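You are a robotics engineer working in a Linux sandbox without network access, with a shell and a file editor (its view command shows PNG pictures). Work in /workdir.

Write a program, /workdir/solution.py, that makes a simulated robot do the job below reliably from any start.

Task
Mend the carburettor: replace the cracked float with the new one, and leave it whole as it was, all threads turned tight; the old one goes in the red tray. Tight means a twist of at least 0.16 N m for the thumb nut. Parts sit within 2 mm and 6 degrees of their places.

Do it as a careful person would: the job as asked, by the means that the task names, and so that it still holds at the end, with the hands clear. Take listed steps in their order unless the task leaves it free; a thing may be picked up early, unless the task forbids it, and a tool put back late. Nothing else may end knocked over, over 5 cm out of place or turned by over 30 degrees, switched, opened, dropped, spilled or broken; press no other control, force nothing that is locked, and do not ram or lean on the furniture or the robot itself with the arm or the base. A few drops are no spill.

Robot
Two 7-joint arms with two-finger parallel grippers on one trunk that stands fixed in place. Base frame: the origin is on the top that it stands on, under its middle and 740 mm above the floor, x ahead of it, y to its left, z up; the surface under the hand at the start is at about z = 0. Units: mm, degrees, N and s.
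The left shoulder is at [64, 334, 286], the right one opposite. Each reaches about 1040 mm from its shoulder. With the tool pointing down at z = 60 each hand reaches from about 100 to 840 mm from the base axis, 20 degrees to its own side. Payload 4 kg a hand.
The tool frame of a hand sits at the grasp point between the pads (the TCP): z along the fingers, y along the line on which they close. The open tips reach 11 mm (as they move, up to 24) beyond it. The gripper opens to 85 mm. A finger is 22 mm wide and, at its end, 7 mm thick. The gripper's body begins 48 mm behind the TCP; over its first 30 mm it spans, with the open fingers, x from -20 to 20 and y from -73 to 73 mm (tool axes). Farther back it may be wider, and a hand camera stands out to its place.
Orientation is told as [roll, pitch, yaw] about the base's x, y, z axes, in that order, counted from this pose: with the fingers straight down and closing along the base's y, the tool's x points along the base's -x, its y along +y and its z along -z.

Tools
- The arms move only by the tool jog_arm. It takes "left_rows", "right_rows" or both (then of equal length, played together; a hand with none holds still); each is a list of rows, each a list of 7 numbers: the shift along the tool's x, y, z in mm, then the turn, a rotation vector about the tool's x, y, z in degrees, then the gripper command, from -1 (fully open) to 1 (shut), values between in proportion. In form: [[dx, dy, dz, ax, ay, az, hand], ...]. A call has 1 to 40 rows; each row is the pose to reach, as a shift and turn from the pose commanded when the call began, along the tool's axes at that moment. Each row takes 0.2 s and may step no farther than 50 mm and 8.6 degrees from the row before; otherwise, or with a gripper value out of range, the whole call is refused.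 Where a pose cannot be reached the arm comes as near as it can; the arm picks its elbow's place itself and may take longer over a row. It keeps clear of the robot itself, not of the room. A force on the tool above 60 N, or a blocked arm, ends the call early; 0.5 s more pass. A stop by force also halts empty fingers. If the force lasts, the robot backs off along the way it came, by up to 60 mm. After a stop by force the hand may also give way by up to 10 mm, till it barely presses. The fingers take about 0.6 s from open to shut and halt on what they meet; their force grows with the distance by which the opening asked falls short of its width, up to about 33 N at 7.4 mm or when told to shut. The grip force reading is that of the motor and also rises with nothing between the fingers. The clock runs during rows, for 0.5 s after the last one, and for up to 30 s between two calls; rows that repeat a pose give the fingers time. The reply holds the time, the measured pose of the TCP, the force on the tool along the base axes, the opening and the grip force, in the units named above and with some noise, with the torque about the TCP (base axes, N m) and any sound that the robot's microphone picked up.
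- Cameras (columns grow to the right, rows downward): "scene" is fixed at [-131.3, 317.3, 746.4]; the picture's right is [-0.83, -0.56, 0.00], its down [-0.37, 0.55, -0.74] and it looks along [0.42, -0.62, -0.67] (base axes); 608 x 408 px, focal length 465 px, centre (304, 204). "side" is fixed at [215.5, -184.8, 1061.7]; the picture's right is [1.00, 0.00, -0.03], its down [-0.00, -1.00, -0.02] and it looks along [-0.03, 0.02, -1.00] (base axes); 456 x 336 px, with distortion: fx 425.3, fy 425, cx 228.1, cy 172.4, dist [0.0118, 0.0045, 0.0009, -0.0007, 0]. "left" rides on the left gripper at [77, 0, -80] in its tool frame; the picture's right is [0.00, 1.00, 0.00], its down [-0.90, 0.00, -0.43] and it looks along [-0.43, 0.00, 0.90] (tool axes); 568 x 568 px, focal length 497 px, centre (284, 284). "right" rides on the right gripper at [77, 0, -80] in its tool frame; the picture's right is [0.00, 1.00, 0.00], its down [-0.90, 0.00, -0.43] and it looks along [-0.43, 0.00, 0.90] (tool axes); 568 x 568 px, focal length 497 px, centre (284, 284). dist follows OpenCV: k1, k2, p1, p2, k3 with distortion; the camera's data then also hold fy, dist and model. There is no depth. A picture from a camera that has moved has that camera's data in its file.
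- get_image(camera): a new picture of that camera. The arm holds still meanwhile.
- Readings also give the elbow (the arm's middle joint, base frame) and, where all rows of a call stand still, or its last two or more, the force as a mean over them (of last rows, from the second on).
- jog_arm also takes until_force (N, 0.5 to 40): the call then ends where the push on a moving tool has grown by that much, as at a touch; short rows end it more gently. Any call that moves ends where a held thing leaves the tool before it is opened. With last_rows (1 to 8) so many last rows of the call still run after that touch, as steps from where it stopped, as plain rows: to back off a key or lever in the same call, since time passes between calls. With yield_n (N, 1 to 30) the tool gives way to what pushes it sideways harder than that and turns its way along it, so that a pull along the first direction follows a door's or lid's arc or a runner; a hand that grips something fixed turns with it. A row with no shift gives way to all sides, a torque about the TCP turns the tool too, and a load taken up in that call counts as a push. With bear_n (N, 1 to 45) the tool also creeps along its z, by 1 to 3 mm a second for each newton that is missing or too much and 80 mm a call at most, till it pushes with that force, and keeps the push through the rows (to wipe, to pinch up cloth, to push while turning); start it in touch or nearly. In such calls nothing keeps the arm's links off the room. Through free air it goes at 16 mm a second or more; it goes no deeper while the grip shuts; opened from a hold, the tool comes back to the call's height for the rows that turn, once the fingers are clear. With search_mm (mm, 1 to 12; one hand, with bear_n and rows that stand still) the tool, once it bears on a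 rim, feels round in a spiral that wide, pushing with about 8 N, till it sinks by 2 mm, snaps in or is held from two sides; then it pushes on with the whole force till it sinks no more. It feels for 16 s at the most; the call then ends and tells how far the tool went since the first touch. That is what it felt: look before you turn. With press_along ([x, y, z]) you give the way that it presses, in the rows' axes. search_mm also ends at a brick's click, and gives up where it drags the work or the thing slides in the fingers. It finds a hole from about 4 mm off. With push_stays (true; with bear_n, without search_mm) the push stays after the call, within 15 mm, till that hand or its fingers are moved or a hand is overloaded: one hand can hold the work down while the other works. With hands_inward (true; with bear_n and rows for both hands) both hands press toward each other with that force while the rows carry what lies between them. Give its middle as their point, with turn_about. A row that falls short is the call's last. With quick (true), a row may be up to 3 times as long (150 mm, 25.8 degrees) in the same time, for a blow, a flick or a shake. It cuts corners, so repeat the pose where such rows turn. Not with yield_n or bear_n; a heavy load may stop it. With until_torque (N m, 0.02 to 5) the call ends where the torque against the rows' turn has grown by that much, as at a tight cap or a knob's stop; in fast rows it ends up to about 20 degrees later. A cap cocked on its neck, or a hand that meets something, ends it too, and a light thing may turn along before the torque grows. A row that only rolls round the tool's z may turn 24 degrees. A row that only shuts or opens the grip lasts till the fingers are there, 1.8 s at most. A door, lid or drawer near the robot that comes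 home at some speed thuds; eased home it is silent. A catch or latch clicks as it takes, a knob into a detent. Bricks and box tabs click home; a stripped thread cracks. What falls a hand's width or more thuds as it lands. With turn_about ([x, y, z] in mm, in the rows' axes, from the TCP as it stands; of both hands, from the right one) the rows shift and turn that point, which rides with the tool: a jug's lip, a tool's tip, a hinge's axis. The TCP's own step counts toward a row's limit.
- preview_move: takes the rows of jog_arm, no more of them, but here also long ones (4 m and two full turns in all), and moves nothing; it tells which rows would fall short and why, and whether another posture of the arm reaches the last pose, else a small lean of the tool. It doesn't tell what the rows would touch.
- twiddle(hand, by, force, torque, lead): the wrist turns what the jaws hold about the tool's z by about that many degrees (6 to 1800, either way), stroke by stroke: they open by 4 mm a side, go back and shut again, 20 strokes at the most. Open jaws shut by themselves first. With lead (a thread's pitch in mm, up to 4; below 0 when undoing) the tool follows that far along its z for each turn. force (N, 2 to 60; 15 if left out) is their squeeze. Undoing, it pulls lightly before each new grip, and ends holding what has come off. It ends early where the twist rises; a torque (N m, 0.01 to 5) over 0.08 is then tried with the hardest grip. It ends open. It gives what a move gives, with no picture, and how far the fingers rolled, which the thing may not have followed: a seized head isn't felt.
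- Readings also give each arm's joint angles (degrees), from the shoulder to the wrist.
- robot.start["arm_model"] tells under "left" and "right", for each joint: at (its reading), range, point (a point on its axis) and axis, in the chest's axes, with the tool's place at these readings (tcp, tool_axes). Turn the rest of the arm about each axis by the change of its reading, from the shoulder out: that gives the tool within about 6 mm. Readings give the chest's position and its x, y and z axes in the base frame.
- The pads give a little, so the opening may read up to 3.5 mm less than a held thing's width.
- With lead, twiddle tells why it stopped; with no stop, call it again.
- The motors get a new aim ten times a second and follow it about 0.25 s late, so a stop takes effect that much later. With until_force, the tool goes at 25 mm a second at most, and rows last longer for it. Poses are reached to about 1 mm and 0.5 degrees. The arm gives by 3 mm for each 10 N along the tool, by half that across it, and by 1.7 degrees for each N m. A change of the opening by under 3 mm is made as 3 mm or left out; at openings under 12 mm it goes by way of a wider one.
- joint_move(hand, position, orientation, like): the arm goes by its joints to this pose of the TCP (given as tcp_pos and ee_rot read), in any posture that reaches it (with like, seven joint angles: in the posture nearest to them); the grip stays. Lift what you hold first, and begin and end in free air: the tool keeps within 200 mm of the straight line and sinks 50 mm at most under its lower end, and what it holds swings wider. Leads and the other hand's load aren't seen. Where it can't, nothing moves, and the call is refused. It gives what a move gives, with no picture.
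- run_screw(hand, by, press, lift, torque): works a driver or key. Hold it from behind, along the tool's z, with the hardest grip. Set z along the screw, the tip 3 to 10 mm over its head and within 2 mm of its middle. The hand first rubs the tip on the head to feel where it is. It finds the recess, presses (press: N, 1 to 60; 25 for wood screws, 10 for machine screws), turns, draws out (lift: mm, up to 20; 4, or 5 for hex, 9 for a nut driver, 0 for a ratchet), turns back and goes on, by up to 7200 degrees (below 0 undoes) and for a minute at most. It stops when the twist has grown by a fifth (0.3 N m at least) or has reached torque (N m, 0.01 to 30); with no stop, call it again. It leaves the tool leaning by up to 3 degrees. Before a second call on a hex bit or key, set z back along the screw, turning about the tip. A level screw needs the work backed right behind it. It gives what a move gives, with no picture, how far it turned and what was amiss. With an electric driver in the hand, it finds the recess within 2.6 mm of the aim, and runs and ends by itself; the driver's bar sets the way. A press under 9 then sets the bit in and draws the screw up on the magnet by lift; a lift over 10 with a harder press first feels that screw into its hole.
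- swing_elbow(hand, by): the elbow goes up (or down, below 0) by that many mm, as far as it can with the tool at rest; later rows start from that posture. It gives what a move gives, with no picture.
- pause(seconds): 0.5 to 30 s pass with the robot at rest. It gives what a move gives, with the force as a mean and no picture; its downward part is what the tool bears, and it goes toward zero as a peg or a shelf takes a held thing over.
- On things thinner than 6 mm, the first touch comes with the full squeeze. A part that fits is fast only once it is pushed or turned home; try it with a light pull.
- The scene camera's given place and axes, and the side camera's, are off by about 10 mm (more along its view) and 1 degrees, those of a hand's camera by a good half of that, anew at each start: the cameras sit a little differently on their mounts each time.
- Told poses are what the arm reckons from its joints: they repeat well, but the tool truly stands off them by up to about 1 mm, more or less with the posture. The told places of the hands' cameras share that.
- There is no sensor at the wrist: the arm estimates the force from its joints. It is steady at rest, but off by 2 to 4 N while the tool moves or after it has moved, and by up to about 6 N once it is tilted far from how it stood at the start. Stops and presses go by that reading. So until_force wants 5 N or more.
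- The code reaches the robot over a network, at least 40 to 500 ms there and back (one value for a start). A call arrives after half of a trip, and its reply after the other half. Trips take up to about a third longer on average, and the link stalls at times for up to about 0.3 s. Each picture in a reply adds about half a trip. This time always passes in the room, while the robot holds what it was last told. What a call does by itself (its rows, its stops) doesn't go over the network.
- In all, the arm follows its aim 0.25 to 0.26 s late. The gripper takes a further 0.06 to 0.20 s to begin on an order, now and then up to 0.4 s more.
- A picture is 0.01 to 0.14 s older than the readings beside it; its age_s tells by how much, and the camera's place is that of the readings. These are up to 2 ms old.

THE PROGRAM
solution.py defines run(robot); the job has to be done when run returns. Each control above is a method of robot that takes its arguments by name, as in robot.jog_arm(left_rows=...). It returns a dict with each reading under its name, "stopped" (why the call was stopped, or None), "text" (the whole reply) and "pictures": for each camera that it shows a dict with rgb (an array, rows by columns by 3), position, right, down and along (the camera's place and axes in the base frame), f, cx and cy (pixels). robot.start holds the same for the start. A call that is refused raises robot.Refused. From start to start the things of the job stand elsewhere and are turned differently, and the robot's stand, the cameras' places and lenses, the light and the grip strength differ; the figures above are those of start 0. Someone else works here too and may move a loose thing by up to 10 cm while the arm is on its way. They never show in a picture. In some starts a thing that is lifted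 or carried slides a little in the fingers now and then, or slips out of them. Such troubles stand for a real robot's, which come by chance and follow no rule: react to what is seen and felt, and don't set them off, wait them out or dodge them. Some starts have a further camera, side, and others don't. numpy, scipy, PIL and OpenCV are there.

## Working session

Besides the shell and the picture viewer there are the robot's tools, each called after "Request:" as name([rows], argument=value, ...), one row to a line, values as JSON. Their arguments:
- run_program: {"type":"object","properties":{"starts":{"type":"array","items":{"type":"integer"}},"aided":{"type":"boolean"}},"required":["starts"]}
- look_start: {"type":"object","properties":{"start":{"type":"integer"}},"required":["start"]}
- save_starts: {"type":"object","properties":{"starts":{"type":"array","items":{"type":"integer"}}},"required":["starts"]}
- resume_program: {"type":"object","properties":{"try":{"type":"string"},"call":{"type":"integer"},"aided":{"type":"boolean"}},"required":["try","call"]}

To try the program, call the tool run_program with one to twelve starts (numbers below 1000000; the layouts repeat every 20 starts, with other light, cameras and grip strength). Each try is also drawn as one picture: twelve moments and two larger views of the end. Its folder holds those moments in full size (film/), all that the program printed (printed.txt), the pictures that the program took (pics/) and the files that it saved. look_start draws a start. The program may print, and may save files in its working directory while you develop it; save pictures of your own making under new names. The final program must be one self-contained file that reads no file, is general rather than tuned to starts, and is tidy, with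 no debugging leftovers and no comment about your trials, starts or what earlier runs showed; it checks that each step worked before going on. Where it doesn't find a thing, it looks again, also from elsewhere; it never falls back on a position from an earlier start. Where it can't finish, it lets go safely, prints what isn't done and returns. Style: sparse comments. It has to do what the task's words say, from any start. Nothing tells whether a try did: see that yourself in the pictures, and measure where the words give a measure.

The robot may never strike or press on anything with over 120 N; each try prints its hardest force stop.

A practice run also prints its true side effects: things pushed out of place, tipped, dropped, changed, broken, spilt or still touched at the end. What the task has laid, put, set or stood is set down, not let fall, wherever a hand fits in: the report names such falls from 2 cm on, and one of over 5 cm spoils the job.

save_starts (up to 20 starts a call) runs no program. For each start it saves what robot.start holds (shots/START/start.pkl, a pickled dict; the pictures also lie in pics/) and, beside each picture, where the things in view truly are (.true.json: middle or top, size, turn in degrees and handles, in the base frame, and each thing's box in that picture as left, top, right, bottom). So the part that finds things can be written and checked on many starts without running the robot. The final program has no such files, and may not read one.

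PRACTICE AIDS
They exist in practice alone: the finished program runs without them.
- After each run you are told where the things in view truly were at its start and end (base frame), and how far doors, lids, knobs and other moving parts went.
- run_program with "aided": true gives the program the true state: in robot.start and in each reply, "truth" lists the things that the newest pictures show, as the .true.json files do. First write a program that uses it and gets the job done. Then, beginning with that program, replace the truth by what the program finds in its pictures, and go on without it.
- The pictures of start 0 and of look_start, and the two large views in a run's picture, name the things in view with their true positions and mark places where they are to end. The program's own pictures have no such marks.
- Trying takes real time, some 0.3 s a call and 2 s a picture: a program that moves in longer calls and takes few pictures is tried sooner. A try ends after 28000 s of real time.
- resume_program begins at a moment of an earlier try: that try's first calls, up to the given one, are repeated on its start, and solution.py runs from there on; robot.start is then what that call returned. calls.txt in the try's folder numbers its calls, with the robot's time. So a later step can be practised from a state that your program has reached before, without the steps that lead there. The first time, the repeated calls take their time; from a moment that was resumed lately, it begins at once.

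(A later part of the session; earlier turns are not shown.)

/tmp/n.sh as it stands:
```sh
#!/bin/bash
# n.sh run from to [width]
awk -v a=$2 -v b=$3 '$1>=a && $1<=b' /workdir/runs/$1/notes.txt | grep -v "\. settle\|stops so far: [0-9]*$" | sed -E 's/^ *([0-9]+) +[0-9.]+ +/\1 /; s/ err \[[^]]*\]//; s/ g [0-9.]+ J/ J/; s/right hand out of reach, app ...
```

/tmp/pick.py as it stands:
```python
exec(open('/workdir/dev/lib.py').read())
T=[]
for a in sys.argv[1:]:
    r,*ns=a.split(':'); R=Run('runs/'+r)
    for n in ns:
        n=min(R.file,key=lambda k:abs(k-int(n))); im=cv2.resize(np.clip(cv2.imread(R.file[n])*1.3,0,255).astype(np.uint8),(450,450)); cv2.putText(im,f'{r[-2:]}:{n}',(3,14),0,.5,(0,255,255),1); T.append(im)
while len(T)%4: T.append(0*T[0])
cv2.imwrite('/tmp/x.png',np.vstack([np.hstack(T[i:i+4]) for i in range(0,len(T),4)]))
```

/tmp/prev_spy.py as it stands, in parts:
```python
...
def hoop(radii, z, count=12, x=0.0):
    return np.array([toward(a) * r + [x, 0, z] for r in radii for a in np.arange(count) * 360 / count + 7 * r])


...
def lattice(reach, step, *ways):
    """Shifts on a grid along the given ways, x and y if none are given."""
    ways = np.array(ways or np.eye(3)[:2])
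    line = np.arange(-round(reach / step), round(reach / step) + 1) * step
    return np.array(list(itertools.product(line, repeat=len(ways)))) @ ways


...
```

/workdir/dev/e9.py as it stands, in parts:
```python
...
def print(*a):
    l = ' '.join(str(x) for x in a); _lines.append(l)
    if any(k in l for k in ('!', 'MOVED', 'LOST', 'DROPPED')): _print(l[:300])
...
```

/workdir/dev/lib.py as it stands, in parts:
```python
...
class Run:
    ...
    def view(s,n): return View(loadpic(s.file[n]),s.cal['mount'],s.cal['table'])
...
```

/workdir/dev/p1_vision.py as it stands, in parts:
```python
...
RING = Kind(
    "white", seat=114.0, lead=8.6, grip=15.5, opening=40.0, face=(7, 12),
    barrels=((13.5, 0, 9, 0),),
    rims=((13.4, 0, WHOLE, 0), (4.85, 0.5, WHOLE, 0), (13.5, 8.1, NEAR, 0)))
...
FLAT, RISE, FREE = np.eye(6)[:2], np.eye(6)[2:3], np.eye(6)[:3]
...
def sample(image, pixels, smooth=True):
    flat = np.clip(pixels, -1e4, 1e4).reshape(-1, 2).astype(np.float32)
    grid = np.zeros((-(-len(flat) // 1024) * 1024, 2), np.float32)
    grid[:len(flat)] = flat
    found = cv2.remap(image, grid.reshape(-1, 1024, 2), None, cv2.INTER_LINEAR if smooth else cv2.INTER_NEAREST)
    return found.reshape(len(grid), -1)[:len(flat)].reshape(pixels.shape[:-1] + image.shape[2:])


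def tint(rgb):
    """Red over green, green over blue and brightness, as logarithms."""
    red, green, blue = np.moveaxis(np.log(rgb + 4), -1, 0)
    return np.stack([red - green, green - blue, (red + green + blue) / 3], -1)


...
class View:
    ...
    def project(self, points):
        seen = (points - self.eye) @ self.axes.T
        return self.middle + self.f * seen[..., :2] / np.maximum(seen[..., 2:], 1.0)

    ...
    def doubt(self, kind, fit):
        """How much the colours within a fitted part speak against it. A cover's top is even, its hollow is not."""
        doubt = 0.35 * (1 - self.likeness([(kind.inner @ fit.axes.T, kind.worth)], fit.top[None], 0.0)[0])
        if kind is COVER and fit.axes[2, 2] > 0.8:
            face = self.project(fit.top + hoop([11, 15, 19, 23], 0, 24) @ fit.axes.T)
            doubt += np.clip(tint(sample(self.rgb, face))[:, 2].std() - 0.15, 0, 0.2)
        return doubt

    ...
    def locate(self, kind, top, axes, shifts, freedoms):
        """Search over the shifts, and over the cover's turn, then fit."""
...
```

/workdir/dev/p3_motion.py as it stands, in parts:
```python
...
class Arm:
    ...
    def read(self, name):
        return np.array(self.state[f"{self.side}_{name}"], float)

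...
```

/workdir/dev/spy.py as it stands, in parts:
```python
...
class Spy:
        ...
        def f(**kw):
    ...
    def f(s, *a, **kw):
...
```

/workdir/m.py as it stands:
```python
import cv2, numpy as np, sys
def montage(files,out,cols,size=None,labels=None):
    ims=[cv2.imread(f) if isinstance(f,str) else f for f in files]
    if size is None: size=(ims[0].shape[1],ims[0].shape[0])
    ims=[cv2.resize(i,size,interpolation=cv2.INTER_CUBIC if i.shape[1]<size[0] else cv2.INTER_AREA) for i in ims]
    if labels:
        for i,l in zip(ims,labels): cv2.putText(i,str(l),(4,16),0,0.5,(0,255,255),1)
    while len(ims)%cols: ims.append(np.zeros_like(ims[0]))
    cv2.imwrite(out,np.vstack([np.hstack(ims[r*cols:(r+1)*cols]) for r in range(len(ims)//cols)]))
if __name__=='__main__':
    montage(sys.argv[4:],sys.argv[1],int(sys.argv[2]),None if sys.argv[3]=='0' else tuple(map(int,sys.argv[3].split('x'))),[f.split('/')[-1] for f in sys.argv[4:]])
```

View /tmp/x.png

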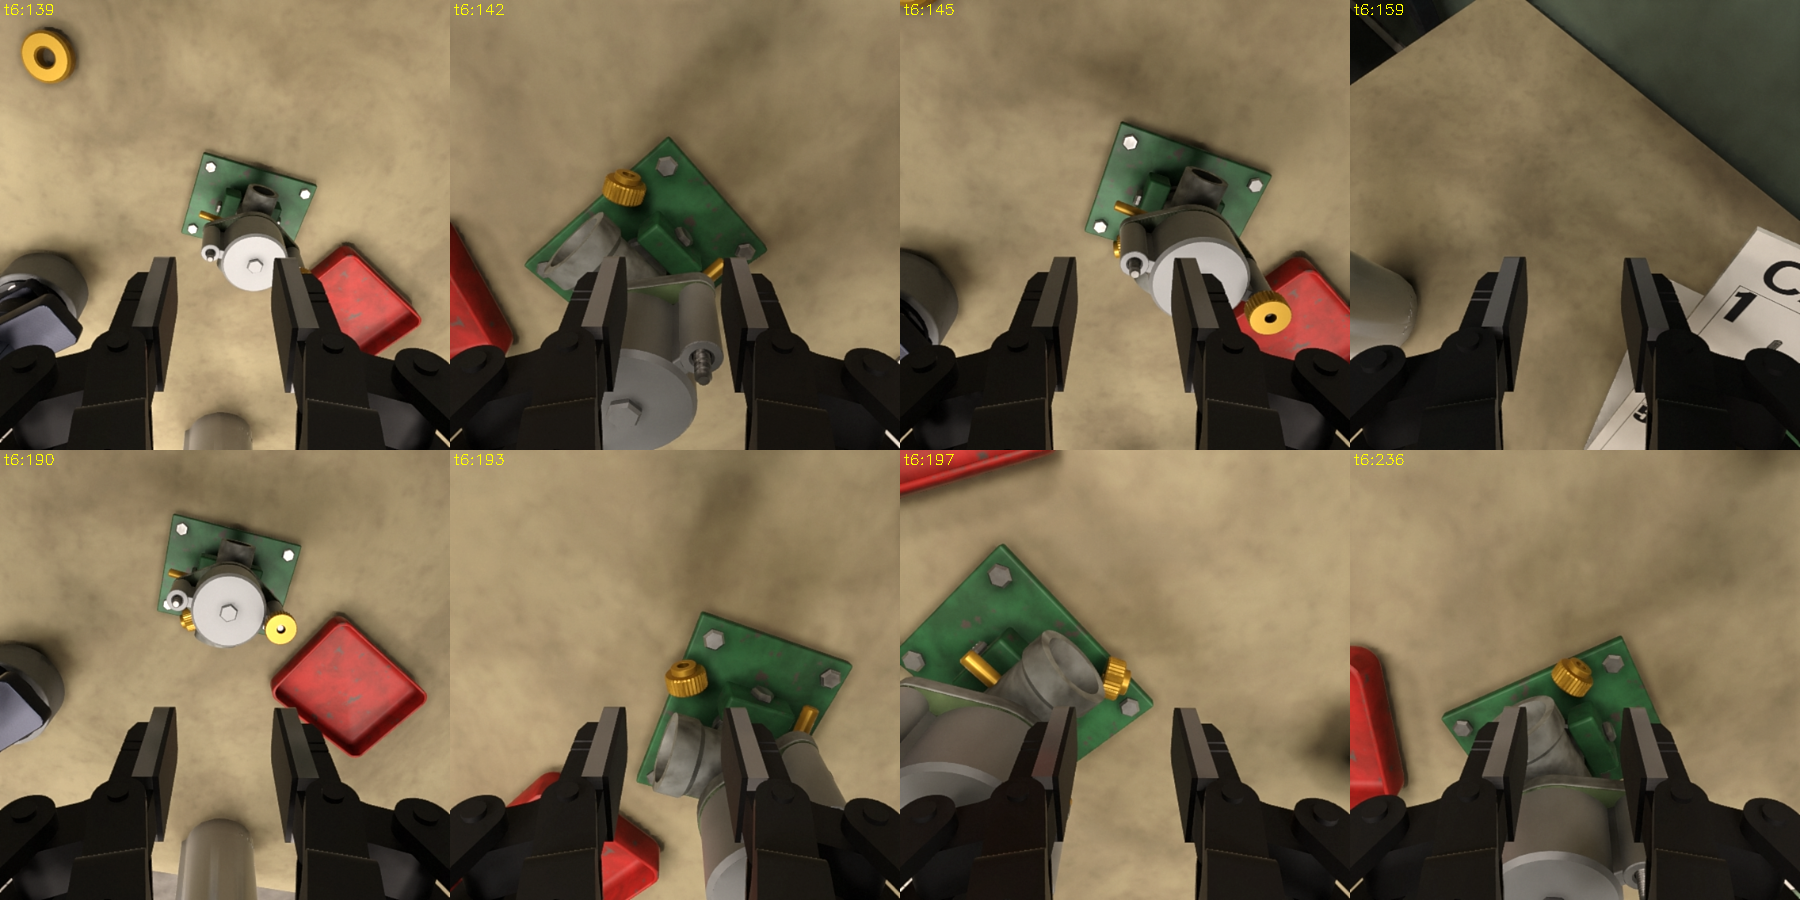

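```bash
cd /workdir && /tmp/n.sh 045_start3 652 780 190 | grep -v "\. travel\|> take\|> find" | cut -c1-150| head -48; /tmp/n.sh 045_start5 255 300 190 | grep "recog"; python /tmp/pick.py 045_start5:258:261:264:267 045_start3:655:792:795:798
```

```text
652 CASE ring@652(-47,4,13 t0)
652 < bring baffle ring put2 -> None 
652 > bring baffle ring put2
658 . recognise [239.8 -93.7 84. ] F[236.5 -87.1 97.2] t55 s0.52
661 . recognise [239.8 -93.7 84. ] F[238.2 -101.9 98.9] t72 s0.37
664 . recognise [239.8 -93.7 84. ] F[238.8 -96.6 95.3] t70 s0.39
667 . recognise [247.8 -87.7 102. ] F[244.3 -74.4 119.3] t55 s0.47
670 . recognise [247.8 -87.7 102. ] F[269.6 -106.1 140.9] t16 s0.08
673 . recognise [247.8 -87.7 102. ] F[251.7 -81.4 116.2] t27 s0.15
676 . recognise [299.5 -109.8 8. ] F[291.4 -96.5 15.7] t35 s0.04
680 . recognise [205. -115. 0.] F[201.3 -114.4 20.2] t119 s-0.01
683 . recognise [236.5 -52. 8. ] F[222.6 -47.7 21.5] t90 s-0.27
686 . recognise [313.5 -153.5 8. ] F[301.8 -149.7 21.5] t90 s0.00
696 ! jog_arm row 10 (row 10: the arm would meet the other arm; short by 5.0 mm and 3.0 degrees)
698 ! jog_arm row 3 (row 3: joint 6 at its end (1 is at the shoulder); short by 9.0 mm and 0.0 degrees)
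699 . straighten [-62.7 -110. -110. ] -> None at [270.4 122.2 370.6] tw -93 w 39.6 F [-0.4 2.9 -0.4] J [76 26 21 62 -9 93 -87]
702 . recognise [268. 539. 0.] F[263.9 554.9 12.3] t74 s0.55
705 . recognise [268. 539. 0.] F[266.3 547. 11.3] t31 s0.51
709 ! jog_arm row 12 (row 12: the arm would meet the other arm; short by 6.0 mm and 2.0 degrees)
711 ! jog_arm row 1 (row 1: the arm would meet the other arm; short by 29.0 mm and 0.0 degrees)
712 . straighten [110. -110. -110.] -> None at [268.3 374.8 370.1] tw 26 w 39.6 F [1.3 -0.2 -0.7] J [78 46 20 30 -18 81 31]
715 . recognise [107. 542.5 0. ] F[111.2 548.9 13.5] t90 s0.25
716 ! jog_arm row 7 (row 7: the arm would meet the other arm; short by 0.0 mm and 5.0 degrees)
718 ! jog_arm row 1 (row 1: the arm would meet the other arm; short by 29.0 mm and 0.0 degrees)
719 . straighten [110. -110. -110.] -> None at [245.6 375.8 369.8] tw 32 w 39.6 F [1.1 -0.4 0.1] J [80 45 18 33 -15 79 37]
722 . recognise [149. 539. 0.] F[152.3 556.1 11.7] t28 s0.05
725 . recognise [180.5 539. 0. ] F[191.3 553.6 16.3] t74 s0.52
729 . recognise [180.5 539. 0. ] F[182.8 547.9 11.7] t37 s0.52
740 . recognise [271.5 -150.5 8. ] F[264. -147.5 17. ] t0 s0.93
740 < find baffle ring -> None top [264. -147.5 17. ] tilt 0 line None true [265.0, -147.0, 13.0] yaw -9.0 tilt 0
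740 > dislodge baffle ring True
744 . feel 46.4 6 [31.1 -61.5 57.9] -> True at [271.2 -163.3 46.3] tw 79 w 0.0 F [1.1 -0.6 -0.3] J [-28 54 -28 129 -34 34 156]
746 . feel 30.4 6 -> False at [271.5 -163.7 40.6] tw 79 w 0.0 F [1. 0.1 -0.4] J [-30 56 -30 129 -30 32 153]
755 . recognise [264.3 -153.9 8. ] F[264.4 -154.5 17. ] t0 s0.96
755 < find baffle ring -> None top [264.4 -154.5 17. ] tilt 0 line None true [265.0, -155.0, 13.0] yaw -10.0 tilt 0
755 < dislodge baffle ring True -> None 
755 > dislodge baffle ring False
758 . feel 39.8 6 [31.4 -51.4 66.9] -> True at [250.3 -150.8 40.1] tw -102 w 0.0 F [0. -0.8 1.3] J [-35 60 -51 134 15 22 -78]
767 . recognise [275.3 -179.7 0. ] F[275.7 -180.1 9. ] t0 s0.91
767 < find baffle ring -> None top [275.7 -180.1 9. ] tilt 0 line None true [276.0, -180.0, 5.0] yaw -6.0 tilt 0
767 < dislodge baffle ring False -> None 
771 . measure baffle ring 14 -> True top [276.3 -180.5 9. ] yaw -0.0 s1.00 true [276.0, -180.0, 5.0] yaw -6.0 tilt 0
773 . feel 27.1 10 -> True at [285.8 -187.2 29.2] tw 108 w 40.0 F [0.3 -2.5 4.7] J [-176 -47 -172 120 -36 54 175]
775 . shut kind -> True at [284.5 -187.4 25.7] tw 108 w 26.8 F [-0.3 -0.6 1.6] J [-176 -48 -172 120 -37 54 176]
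775 < take baffle ring -> True 
777 . feel 42.6 10 -> True at [311. -152. 41.8] tw 91 w 26.8 F [1.3 1.2 5.2] J [-151 -39 -151 127 -56 49 172]
263 . recognise [354.4 -196.3 8. ] F[349.7 -200.4 25.8] t43 s0.39
266 . recognise [354.4 -196.3 8. ] F[348.9 -197.9 8. ] t180 s0.44
270 . recognise [354.4 -196.3 8. ] F[356.7 -198.9 19.2] t90 s0.75
277 . recognise [299.5 -164.5 8. ] F[288.5 -175.4 22.5] t47 s-0.21
280 . recognise [353.8 -196. 8. ] F[348.2 -198.2 22.5] t47 s0.47
283 . recognise [353.8 -196. 8. ] F[356.2 -200.7 19.2] t90 s0.46
287 . recognise [353.8 -196. 8. ] F[355.6 -199. 19.2] t90 s0.84
300 . recognise [296. -172.6 8. ] F[310.4 -183. 11.5] t16 s-0.21
```

View /tmp/x.png

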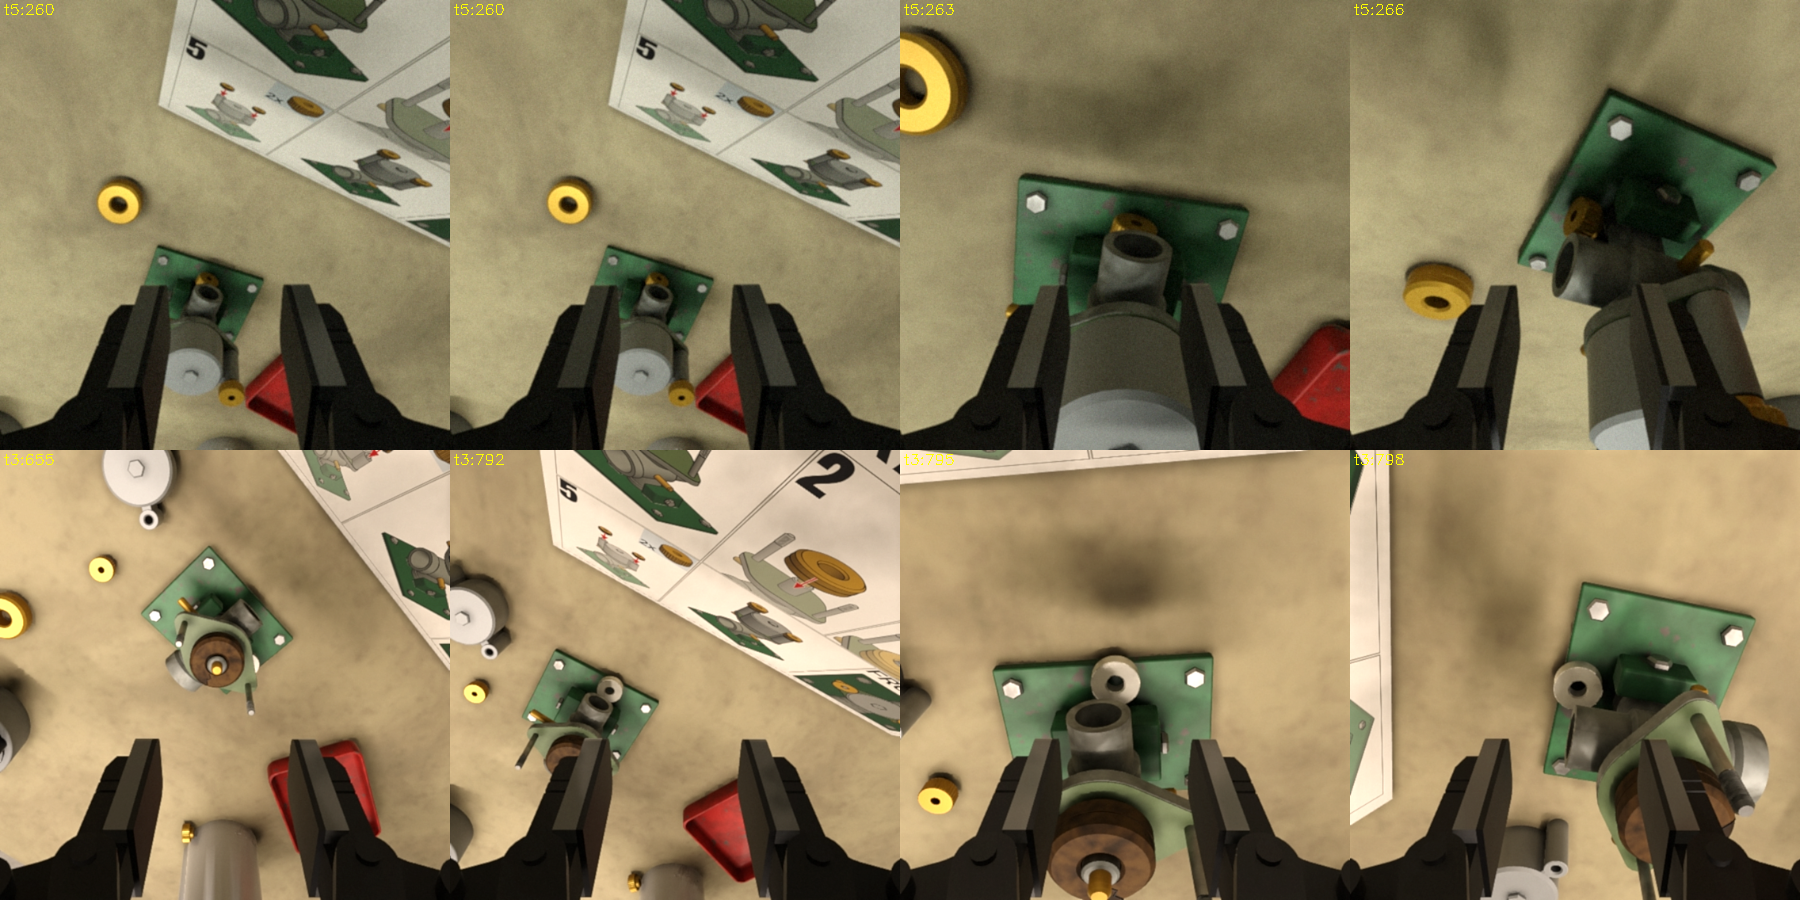

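```bash
cd /workdir && /tmp/n.sh 045_start3 792 840 190 | grep -v "\. travel\|> take\|> find" | cut -c1-150| head -16; /tmp/n.sh 045_start5 270 300 170 | grep -v "recog" | head -30;  /tmp/n.sh 045_start5 300 620 170 | grep "recog\|< find" | awk '{print}' | cut -c1-100 | head -24; cat > /tmp/t5.py <<'E'
exec(open('/workdir/dev/lib.py').read())
R=Run('runs/045_start3'); ims=[]
for n in (795,798):
    v=R.view(n); f=v.locate(RING,np.array([307.,-107,17]),np.eye(3),lattice(6,.5),FLAT); print(f.top,f.support,v.doubt(RING,f),v.table)
    t=tint(sample(v.rgb,v.project(f.top+hoop([9],0,6))))-v.table; print(t)
E
python /tmp/t5.py
```

```text
795 . recognise [311.2 -112.6 8. ] F[308.4 -106.9 17. ] t0 s0.59
798 . recognise [311.2 -112.6 8. ] F[308.4 -106.9 17. ] t0 s0.46
802 . recognise [311.2 -112.6 8. ] F[309. -107.6 17. ] t0 s0.66
802 < find baffle ring -> None top [309. -107.6 17. ] tilt 0 line None true [308.0, -107.0, 13.0] yaw -19.0 tilt 0
802 > dislodge baffle ring True
804 ! jog_arm row 23 (row 23: joint 1, 7 at its end (1 is at the shoulder); short by 1.0 mm and 5.0 degrees)
806 . straighten [-58.3 95.1 -110. ] -> None at [269.1 -100. 370.1] tw 75 w 0.0 F [-0.2 0.9 -0.3] J [2 1 -46 94 0 85 75]
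809 . feel 45.8 6 [14.5 -69.4 55.4] -> False at [316.5 -141.6 56.9] tw 65 w 0.0 F [-1.1 -2.2 0.6] J [-37 58 -38 132 -43 24 153]
817 . recognise [315.6 -113.7 8. ] F[308.5 -106.7 17. ] t0 s0.57
820 . recognise [315.6 -113.7 8. ] F[308.2 -107.4 17. ] t0 s0.62
820 < find baffle ring -> None top [309.5 -106.5 19.1] tilt 1 line None true [308.0, -107.0, 13.0] yaw -19.0 tilt 0
820 < dislodge baffle ring True -> None 
820 > dislodge baffle ring False
824 . feel 42.8 6 [48.4 -17.9 73.7] -> True at [312.3 -137.9 42.9] tw 122 w 0.0 F [1.4 -0.2 0.1] J [-21 73 -70 107 40 66 95]
838 . recognise [311.8 -114.1 8. ] F[308.4 -106.8 17. ] t0 s0.61
272 . travel P[439.9 -132.3 309. ] h27 l0 p0 -> True at [439.3 -132.1 309.3] tw -0 w 32.0 F [0.3 -1. 0.6] J [16 18 -16 86 5 77 -5]
275 . travel P[286.5 -153.9 134.5] h140 l0 p0 -> True at [286.5 -153.2 133.5] tw 102 w 32.0 F [1.5 0. 1. ] J [12 16 -30 129 13 38 87]
278 . travel P[370.2 -192.9 134.5] h10 l0 p0 -> True at [370.6 -192.1 134.1] tw -14 w 32.0 F [1. 0.3 1. ] J [20 19 -5 121 2 40 -16]
281 . travel P[377.6 -247.4 124.9] h-65 l20 p-20 -> True at [377.3 -246.7 124.5] tw -80 w 32.0 F [0.8 -1.1 0. ] J [3 24 7 120 -28 49 -41]
285 . travel P[362.2 -104. 99.6] h85 l42 p-42 -> True at [362.7 -103.7 99.6] tw 48 w 32.0 F [-1.3 -0.2 1.7] J [46 51 -12 86 28 85 14]
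287 < find first nut -> None top [355.6 -199. 19.2] tilt 90 line -9.029468367098694 true [350.0, -200.0, 20.0] yaw 82.0 tilt 90
287 > dislodge first nut True
290 . travel P[386.6 -144.6 136.7] h-125 l35 p35 -> True at [386.6 -144.2 136.9] tw -155 w 0.0 F [-0.8 -0.9 0.4] J [56 47 33 85 -8 85 -148]
292 . feel 63.0 6 [29.9 42.1 73.7] -> False at [365.3 -174.1 83.6] tw -152 w 0.0 F [-0.2 -1. 0.4] J [56 49 32 95 -9 73 -147]
294 > find first nut
295 . travel P[472.8 -93.5 309. ] h30 l0 p0 -> True at [472.1 -93.7 309.1] tw -0 w 32.0 F [0.8 0.5 0.9] J [36 23 10 77 -4 80 3]
298 . travel P[280.8 -165.5 134.5] h154 l0 p0 -> True at [280.6 -165.3 133.6] tw 117 w 32.0 F [0.2 0.2 1.3] J [30 13 -8 131 3 36 114]
300 . recognise [296. -172.6 8. ] F[310.4 -183. 11.5] t16 s-0.21
303 . recognise [355.5 -197.1 8. ] F[348.6 -198.4 22.5] t47 s0.47
306 . recognise [355.5 -197.1 8. ] F[354.8 -198.4 16. ] t90 s0.47
310 . recognise [355.5 -197.1 8. ] F[356. -198.8 19.2] t90 s0.84
310 < find first nut -> None top [356. -198.8 19.2] tilt 90 line -8.485594523832818 true [350.0, -20
315 . recognise [349.1 -197.8 8. ] F[356.3 -200.2 19.2] t90 s0.63
318 . recognise [349.1 -197.8 8. ] F[356.4 -200.7 19.2] t90 s0.61
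318 < find first nut -> None top [356.4 -200.7 19.2] tilt 90 line -5.988683164676626 true [350.0, -2
323 . recognise [349.5 -200. 8. ] F[348.1 -199.4 22.5] t47 s0.37
326 . recognise [349.5 -200. 8. ] F[356.2 -199.5 19.2] t90 s0.70
330 . recognise [349.5 -200. 8. ] F[356.1 -199.1 19.2] t90 s0.48
330 < find first nut -> None top [356.2 -199.5 19.2] tilt 90 line -6.835443433875983 true [350.0, -2
335 . recognise [349.3 -198.6 8. ] F[356.4 -199.9 19.2] t90 s0.60
338 . recognise [349.3 -198.6 8. ] F[356.8 -201. 19.2] t90 s0.64
338 < find first nut -> None top [356.4 -199.9 19.2] tilt 90 line -6.069132453675561 true [350.0, -2
343 . recognise [349.4 -199.2 8. ] F[356.2 -199.8 19.2] t90 s0.59
346 . recognise [349.4 -199.2 8. ] F[355.9 -200.8 19.2] t90 s0.71
346 < find first nut -> None top [355.9 -200.8 19.2] tilt 90 line -7.964626253600524 true [350.0, -2
351 . recognise [349. -199.8 7.9] F[356.1 -200. 19.1] t89 s0.59
354 . recognise [349. -199.8 7.9] F[356.5 -200.6 19.1] t90 s0.64
354 < find first nut -> None top [356.1 -200. 19.1] tilt 89 line -6.314711363842492 true [350.0, -20
359 . recognise [349.1 -199.2 7.7] F[356.3 -199.9 18.9] t90 s0.58
362 . recognise [349.1 -199.2 7.7] F[355.9 -200.3 18.9] t89 s0.62
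362 < find first nut -> None top [356.3 -199.9 18.9] tilt 90 line -6.367718776236516 true [350.0, -2
[ 308.38 -106.94   17.  ] 0.875 0.27948529411764705 [0.15 0.31 4.8 ]
[[-0.03 -0.05 -0.42]
 [-0.03 -0.06 -0.58]
 [-0.04 -0.08 -0.48]
 [-0.06 -0.16  0.23]
 [-0.06 -0.17  0.23]
 [-0.06 -0.14  0.09]]
[ 308.44 -106.86   17.  ] 0.8928571428571429 0.4205147058823529 [0.15 0.31 4.8 ]
[[-0.03 -0.05 -0.36]
 [-0.03 -0.05 -0.47]
 [-0.04 -0.04 -0.43]
 [-0.05 -0.08 -0.22]
 [-0.04 -0.08 -0.26]
 [-0.04 -0.09 -0.18]]
```

```bash
cd /workdir && /tmp/n.sh 045_start3 838 1240 170 | grep "recog\|< find\|> disl\|feel" | grep -v "s-0\|s0.[012]" | cut -c1-110 | head -50; /tmp/n.sh 045_start5 362 620 170 | grep "recog\|< find\|> disl\|feel"| grep -v "s-0\|s0.[012]" | cut -c1-100 | head -20
```

```text
838 . recognise [311.8 -114.1 8. ] F[308.4 -106.8 17. ] t0 s0.61
841 . recognise [311.8 -114.1 8. ] F[308.1 -107.2 17. ] t0 s0.62
841 < find baffle ring -> None top [308.1 -107.2 17. ] tilt 0 line None true [308.0, -107.0, 13.0] yaw -19.0 t
841 > dislodge baffle ring True
846 . feel 49.2 6 [38.7 -43. 68.9] -> False at [330.1 -128.3 66.4] tw 95 w 0.0 F [2.8 0.9 -0.4] J [-36 78 -79 
857 . recognise [310.7 -112.4 8. ] F[308.5 -107.1 17. ] t0 s0.60
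860 . recognise [310.7 -112.4 8. ] F[308.2 -107. 17. ] t0 s0.59
860 < find baffle ring -> None top [308.5 -107.1 17. ] tilt 0 line None true [308.0, -107.0, 13.0] yaw -19.0 t
860 > dislodge baffle ring False
864 . feel 40.9 6 [44.5 6.8 77.9] -> True at [317. -131.7 40.5] tw 151 w 0.0 F [0.1 -0.7 0.8] J [-11 80 -80 10
873 . recognise [308.1 -95.3 8. ] F[307.3 -98.1 17. ] t0 s0.47
876 . recognise [308.1 -95.3 8. ] F[307.4 -98.6 17. ] t0 s0.53
891 . recognise [317.8 -97.7 84. ] F[309.4 -87.4 100.5] t50 s0.34
898 . recognise [250.8 -81.7 102. ] F[248.1 -70. 127.7] t56 s0.54
907 . recognise [313.8 -85.7 84. ] F[307.9 -84.7 99.3] t53 s0.32
920 . recognise [237.8 -85.7 84. ] F[236.2 -85.4 97.4] t55 s0.62
940 . recognise [308.2 -96.2 8. ] F[307.6 -97.9 17.8] t41 s0.43
943 . recognise [308.2 -96.2 8. ] F[307.3 -98.6 17. ] t0 s0.49
960 . recognise [245.8 -81.7 84. ] F[237.9 -84.1 99.9] t52 s0.50
986 . recognise [275. 542.5 0. ] F[283. 545. 15.2] t105 s0.42
989 . recognise [275. 542.5 0. ] F[285.3 544.3 13.1] t32 s0.42
995 . recognise [196.8 541.3 0. ] F[195.1 543.9 19. ] t105 s0.40
999 . recognise [196.8 541.3 0. ] F[202.1 546.2 20.1] t63 s0.33
1003 . recognise [236.5 542.5 0. ] F[249.1 552.6 21.8] t75 s0.45
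1007 . recognise [236.5 542.5 0. ] F[240.3 542.5 15.6] t37 s0.55
1014 . recognise [166.5 549.5 0. ] F[169.4 557.1 16. ] t70 s0.46
1018 . recognise [166.5 549.5 0. ] F[163.5 541.2 17.5] t39 s0.64
1093 . recognise [245.8 -67.7 102. ] F[245.2 -66.3 123.8] t58 s0.47
1107 . recognise [98.2 549.5 0. ] F[118.6 546.1 40.4] t73 s0.46
1111 . recognise [98.2 549.5 0. ] F[111.9 557.3 13.5] t90 s0.41
1124 . recognise [236.5 549.5 0. ] F[231. 554.1 16.9] t77 s0.38
1128 . recognise [236.5 549.5 0. ] F[247.7 549.1 10.4] t33 s0.51
1139 . recognise [253.1 -57.1 102. ] F[247.9 -62.5 126.9] t57 s0.42
1158 . recognise [256.8 -107.7 102. ] F[262.9 -114.6 116.2] t64 s0.30
362 . recognise [349.1 -199.2 7.7] F[355.9 -200.3 18.9] t89 s0.62
362 < find first nut -> None top [356.3 -199.9 18.9] tilt 90 line -6.367718776236516 true [350.0, -2
362 > dislodge first nut False
367 . recognise [349.3 -199.1 7.6] F[356.3 -200.1 18.8] t90 s0.58
370 . recognise [349.3 -199.1 7.6] F[356. -199.8 18.8] t90 s0.62
374 . recognise [349.3 -199.1 7.6] F[356. -199.5 18.8] t90 s0.62
374 < find first nut -> None top [356. -199.5 18.8] tilt 90 line -8.497209875616045 true [350.0, -20
374 > dislodge first nut True
378 . feel 62.6 6 [18.1 48.3 73.7] -> False at [358.7 -172.3 82.7] tw 42 w 0.0 F [0.2 0.8 1.5] J [45
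386 . recognise [352.2 -194.5 8. ] F[349.2 -200.8 22.5] t47 s0.46
389 . recognise [352.2 -194.5 8. ] F[354.3 -196.3 16.9] t87 s0.63
393 . recognise [352.2 -194.5 8. ] F[356. -197.3 19.8] t90 s0.67
393 < find first nut -> None top [354.4 -196.7 17.1] tilt 86 line -7.822546935755755 true [350.0, -2
393 > dislodge first nut False
398 . feel 34.0 6 [31.7 -63.4 55.4] -> False at [343.7 -241.9 55.4] tw 99 w 0.0 F [0. -1.9 -1.9] J [
406 . recognise [354.9 -198.9 8. ] F[349.4 -200.1 22.5] t47 s0.49
409 . recognise [354.9 -198.9 8. ] F[356. -200.1 19.2] t90 s0.64
441 . recognise [355.5 -197.8 8. ] F[357.6 -199.8 23.5] t88 s0.35
598 . feel 26.0 10 -> True at [405.9 -86.5 25. ] tw -30 w 58.0 F [0.7 -0.6 0.5] J [28 40 -10 111 13 
606 . feel 40.1 10 -> False at [325.7 -128.7 70.5] tw -137 w 43.9 F [1. -0.2 2.2] J [65 58 16 88 10 
```

```bash
cd /workdir; ls; ls dev dev/old; wc -l dev/p?_*.py; cat build.sh; ls runs | tail -30
```

```text
__pycache__
build.sh
dev
dump.py
m.py
pics
runs
shots
solution.py
start0
dev:
audit.py
base.py
base2.py
cam.py
ctx.pkl
data.py
dbg.py
drill.py
drill2.py
drill3.py
e1.py
e2.py
e3.py
e4.py
e5.py
e6.py
e7.py
e8.py
e9.py
ed.py
hide.py
inject.py
layouts.py
lib.py
old
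p0_head.py
p1_vision.py
p2_room.py
p3_motion.py
p4_job.py
prep.py
replay.py
resume.py
sheet.py
sim.py
spy.py
t_cal.py
t_cand.py
t_coarse.py
t_col.py
t_col2.py
t_dim.py
t_first.py
t_hand.py
t_leaf.py
t_leaf2.py
t_leaf3.py
t_multi.py
t_multi2.py
t_rec.py
t_rec2.py
t_rims.py
x_ctx.pkl
x_drop.py
x_kin.py

dev/old:
final_041.py
final_044.py
p0_head.py
p1_vision.py
p2_room.py
p3_motion.py
p4_job.py
spy.py
v30
v38
v41
v44
   71 dev/p0_head.py
  400 dev/p1_vision.py
  152 dev/p2_room.py
  185 dev/p3_motion.py
  783 dev/p4_job.py
 1591 total
#!/bin/bash
cd /workdir/dev && cat p0_head.py p1_vision.py p2_room.py p3_motion.py p4_job.py "$@" > ../solution.py && cd .. && python -c "import solution" && wc -l solution.py
041_start216
041_start217
041_start218
041_start219
042_start210
042_start214
043_start160
043_start163
043_start164
043_start166
043_start169
043_start171
043_start174
043_start179
043_start194
043_start214
044_start220
044_start221
044_start222
044_start223
044_start224
044_start225
044_start226
044_start227
044_start228
044_start229
045_start3
045_start4
045_start5
045_start6
```

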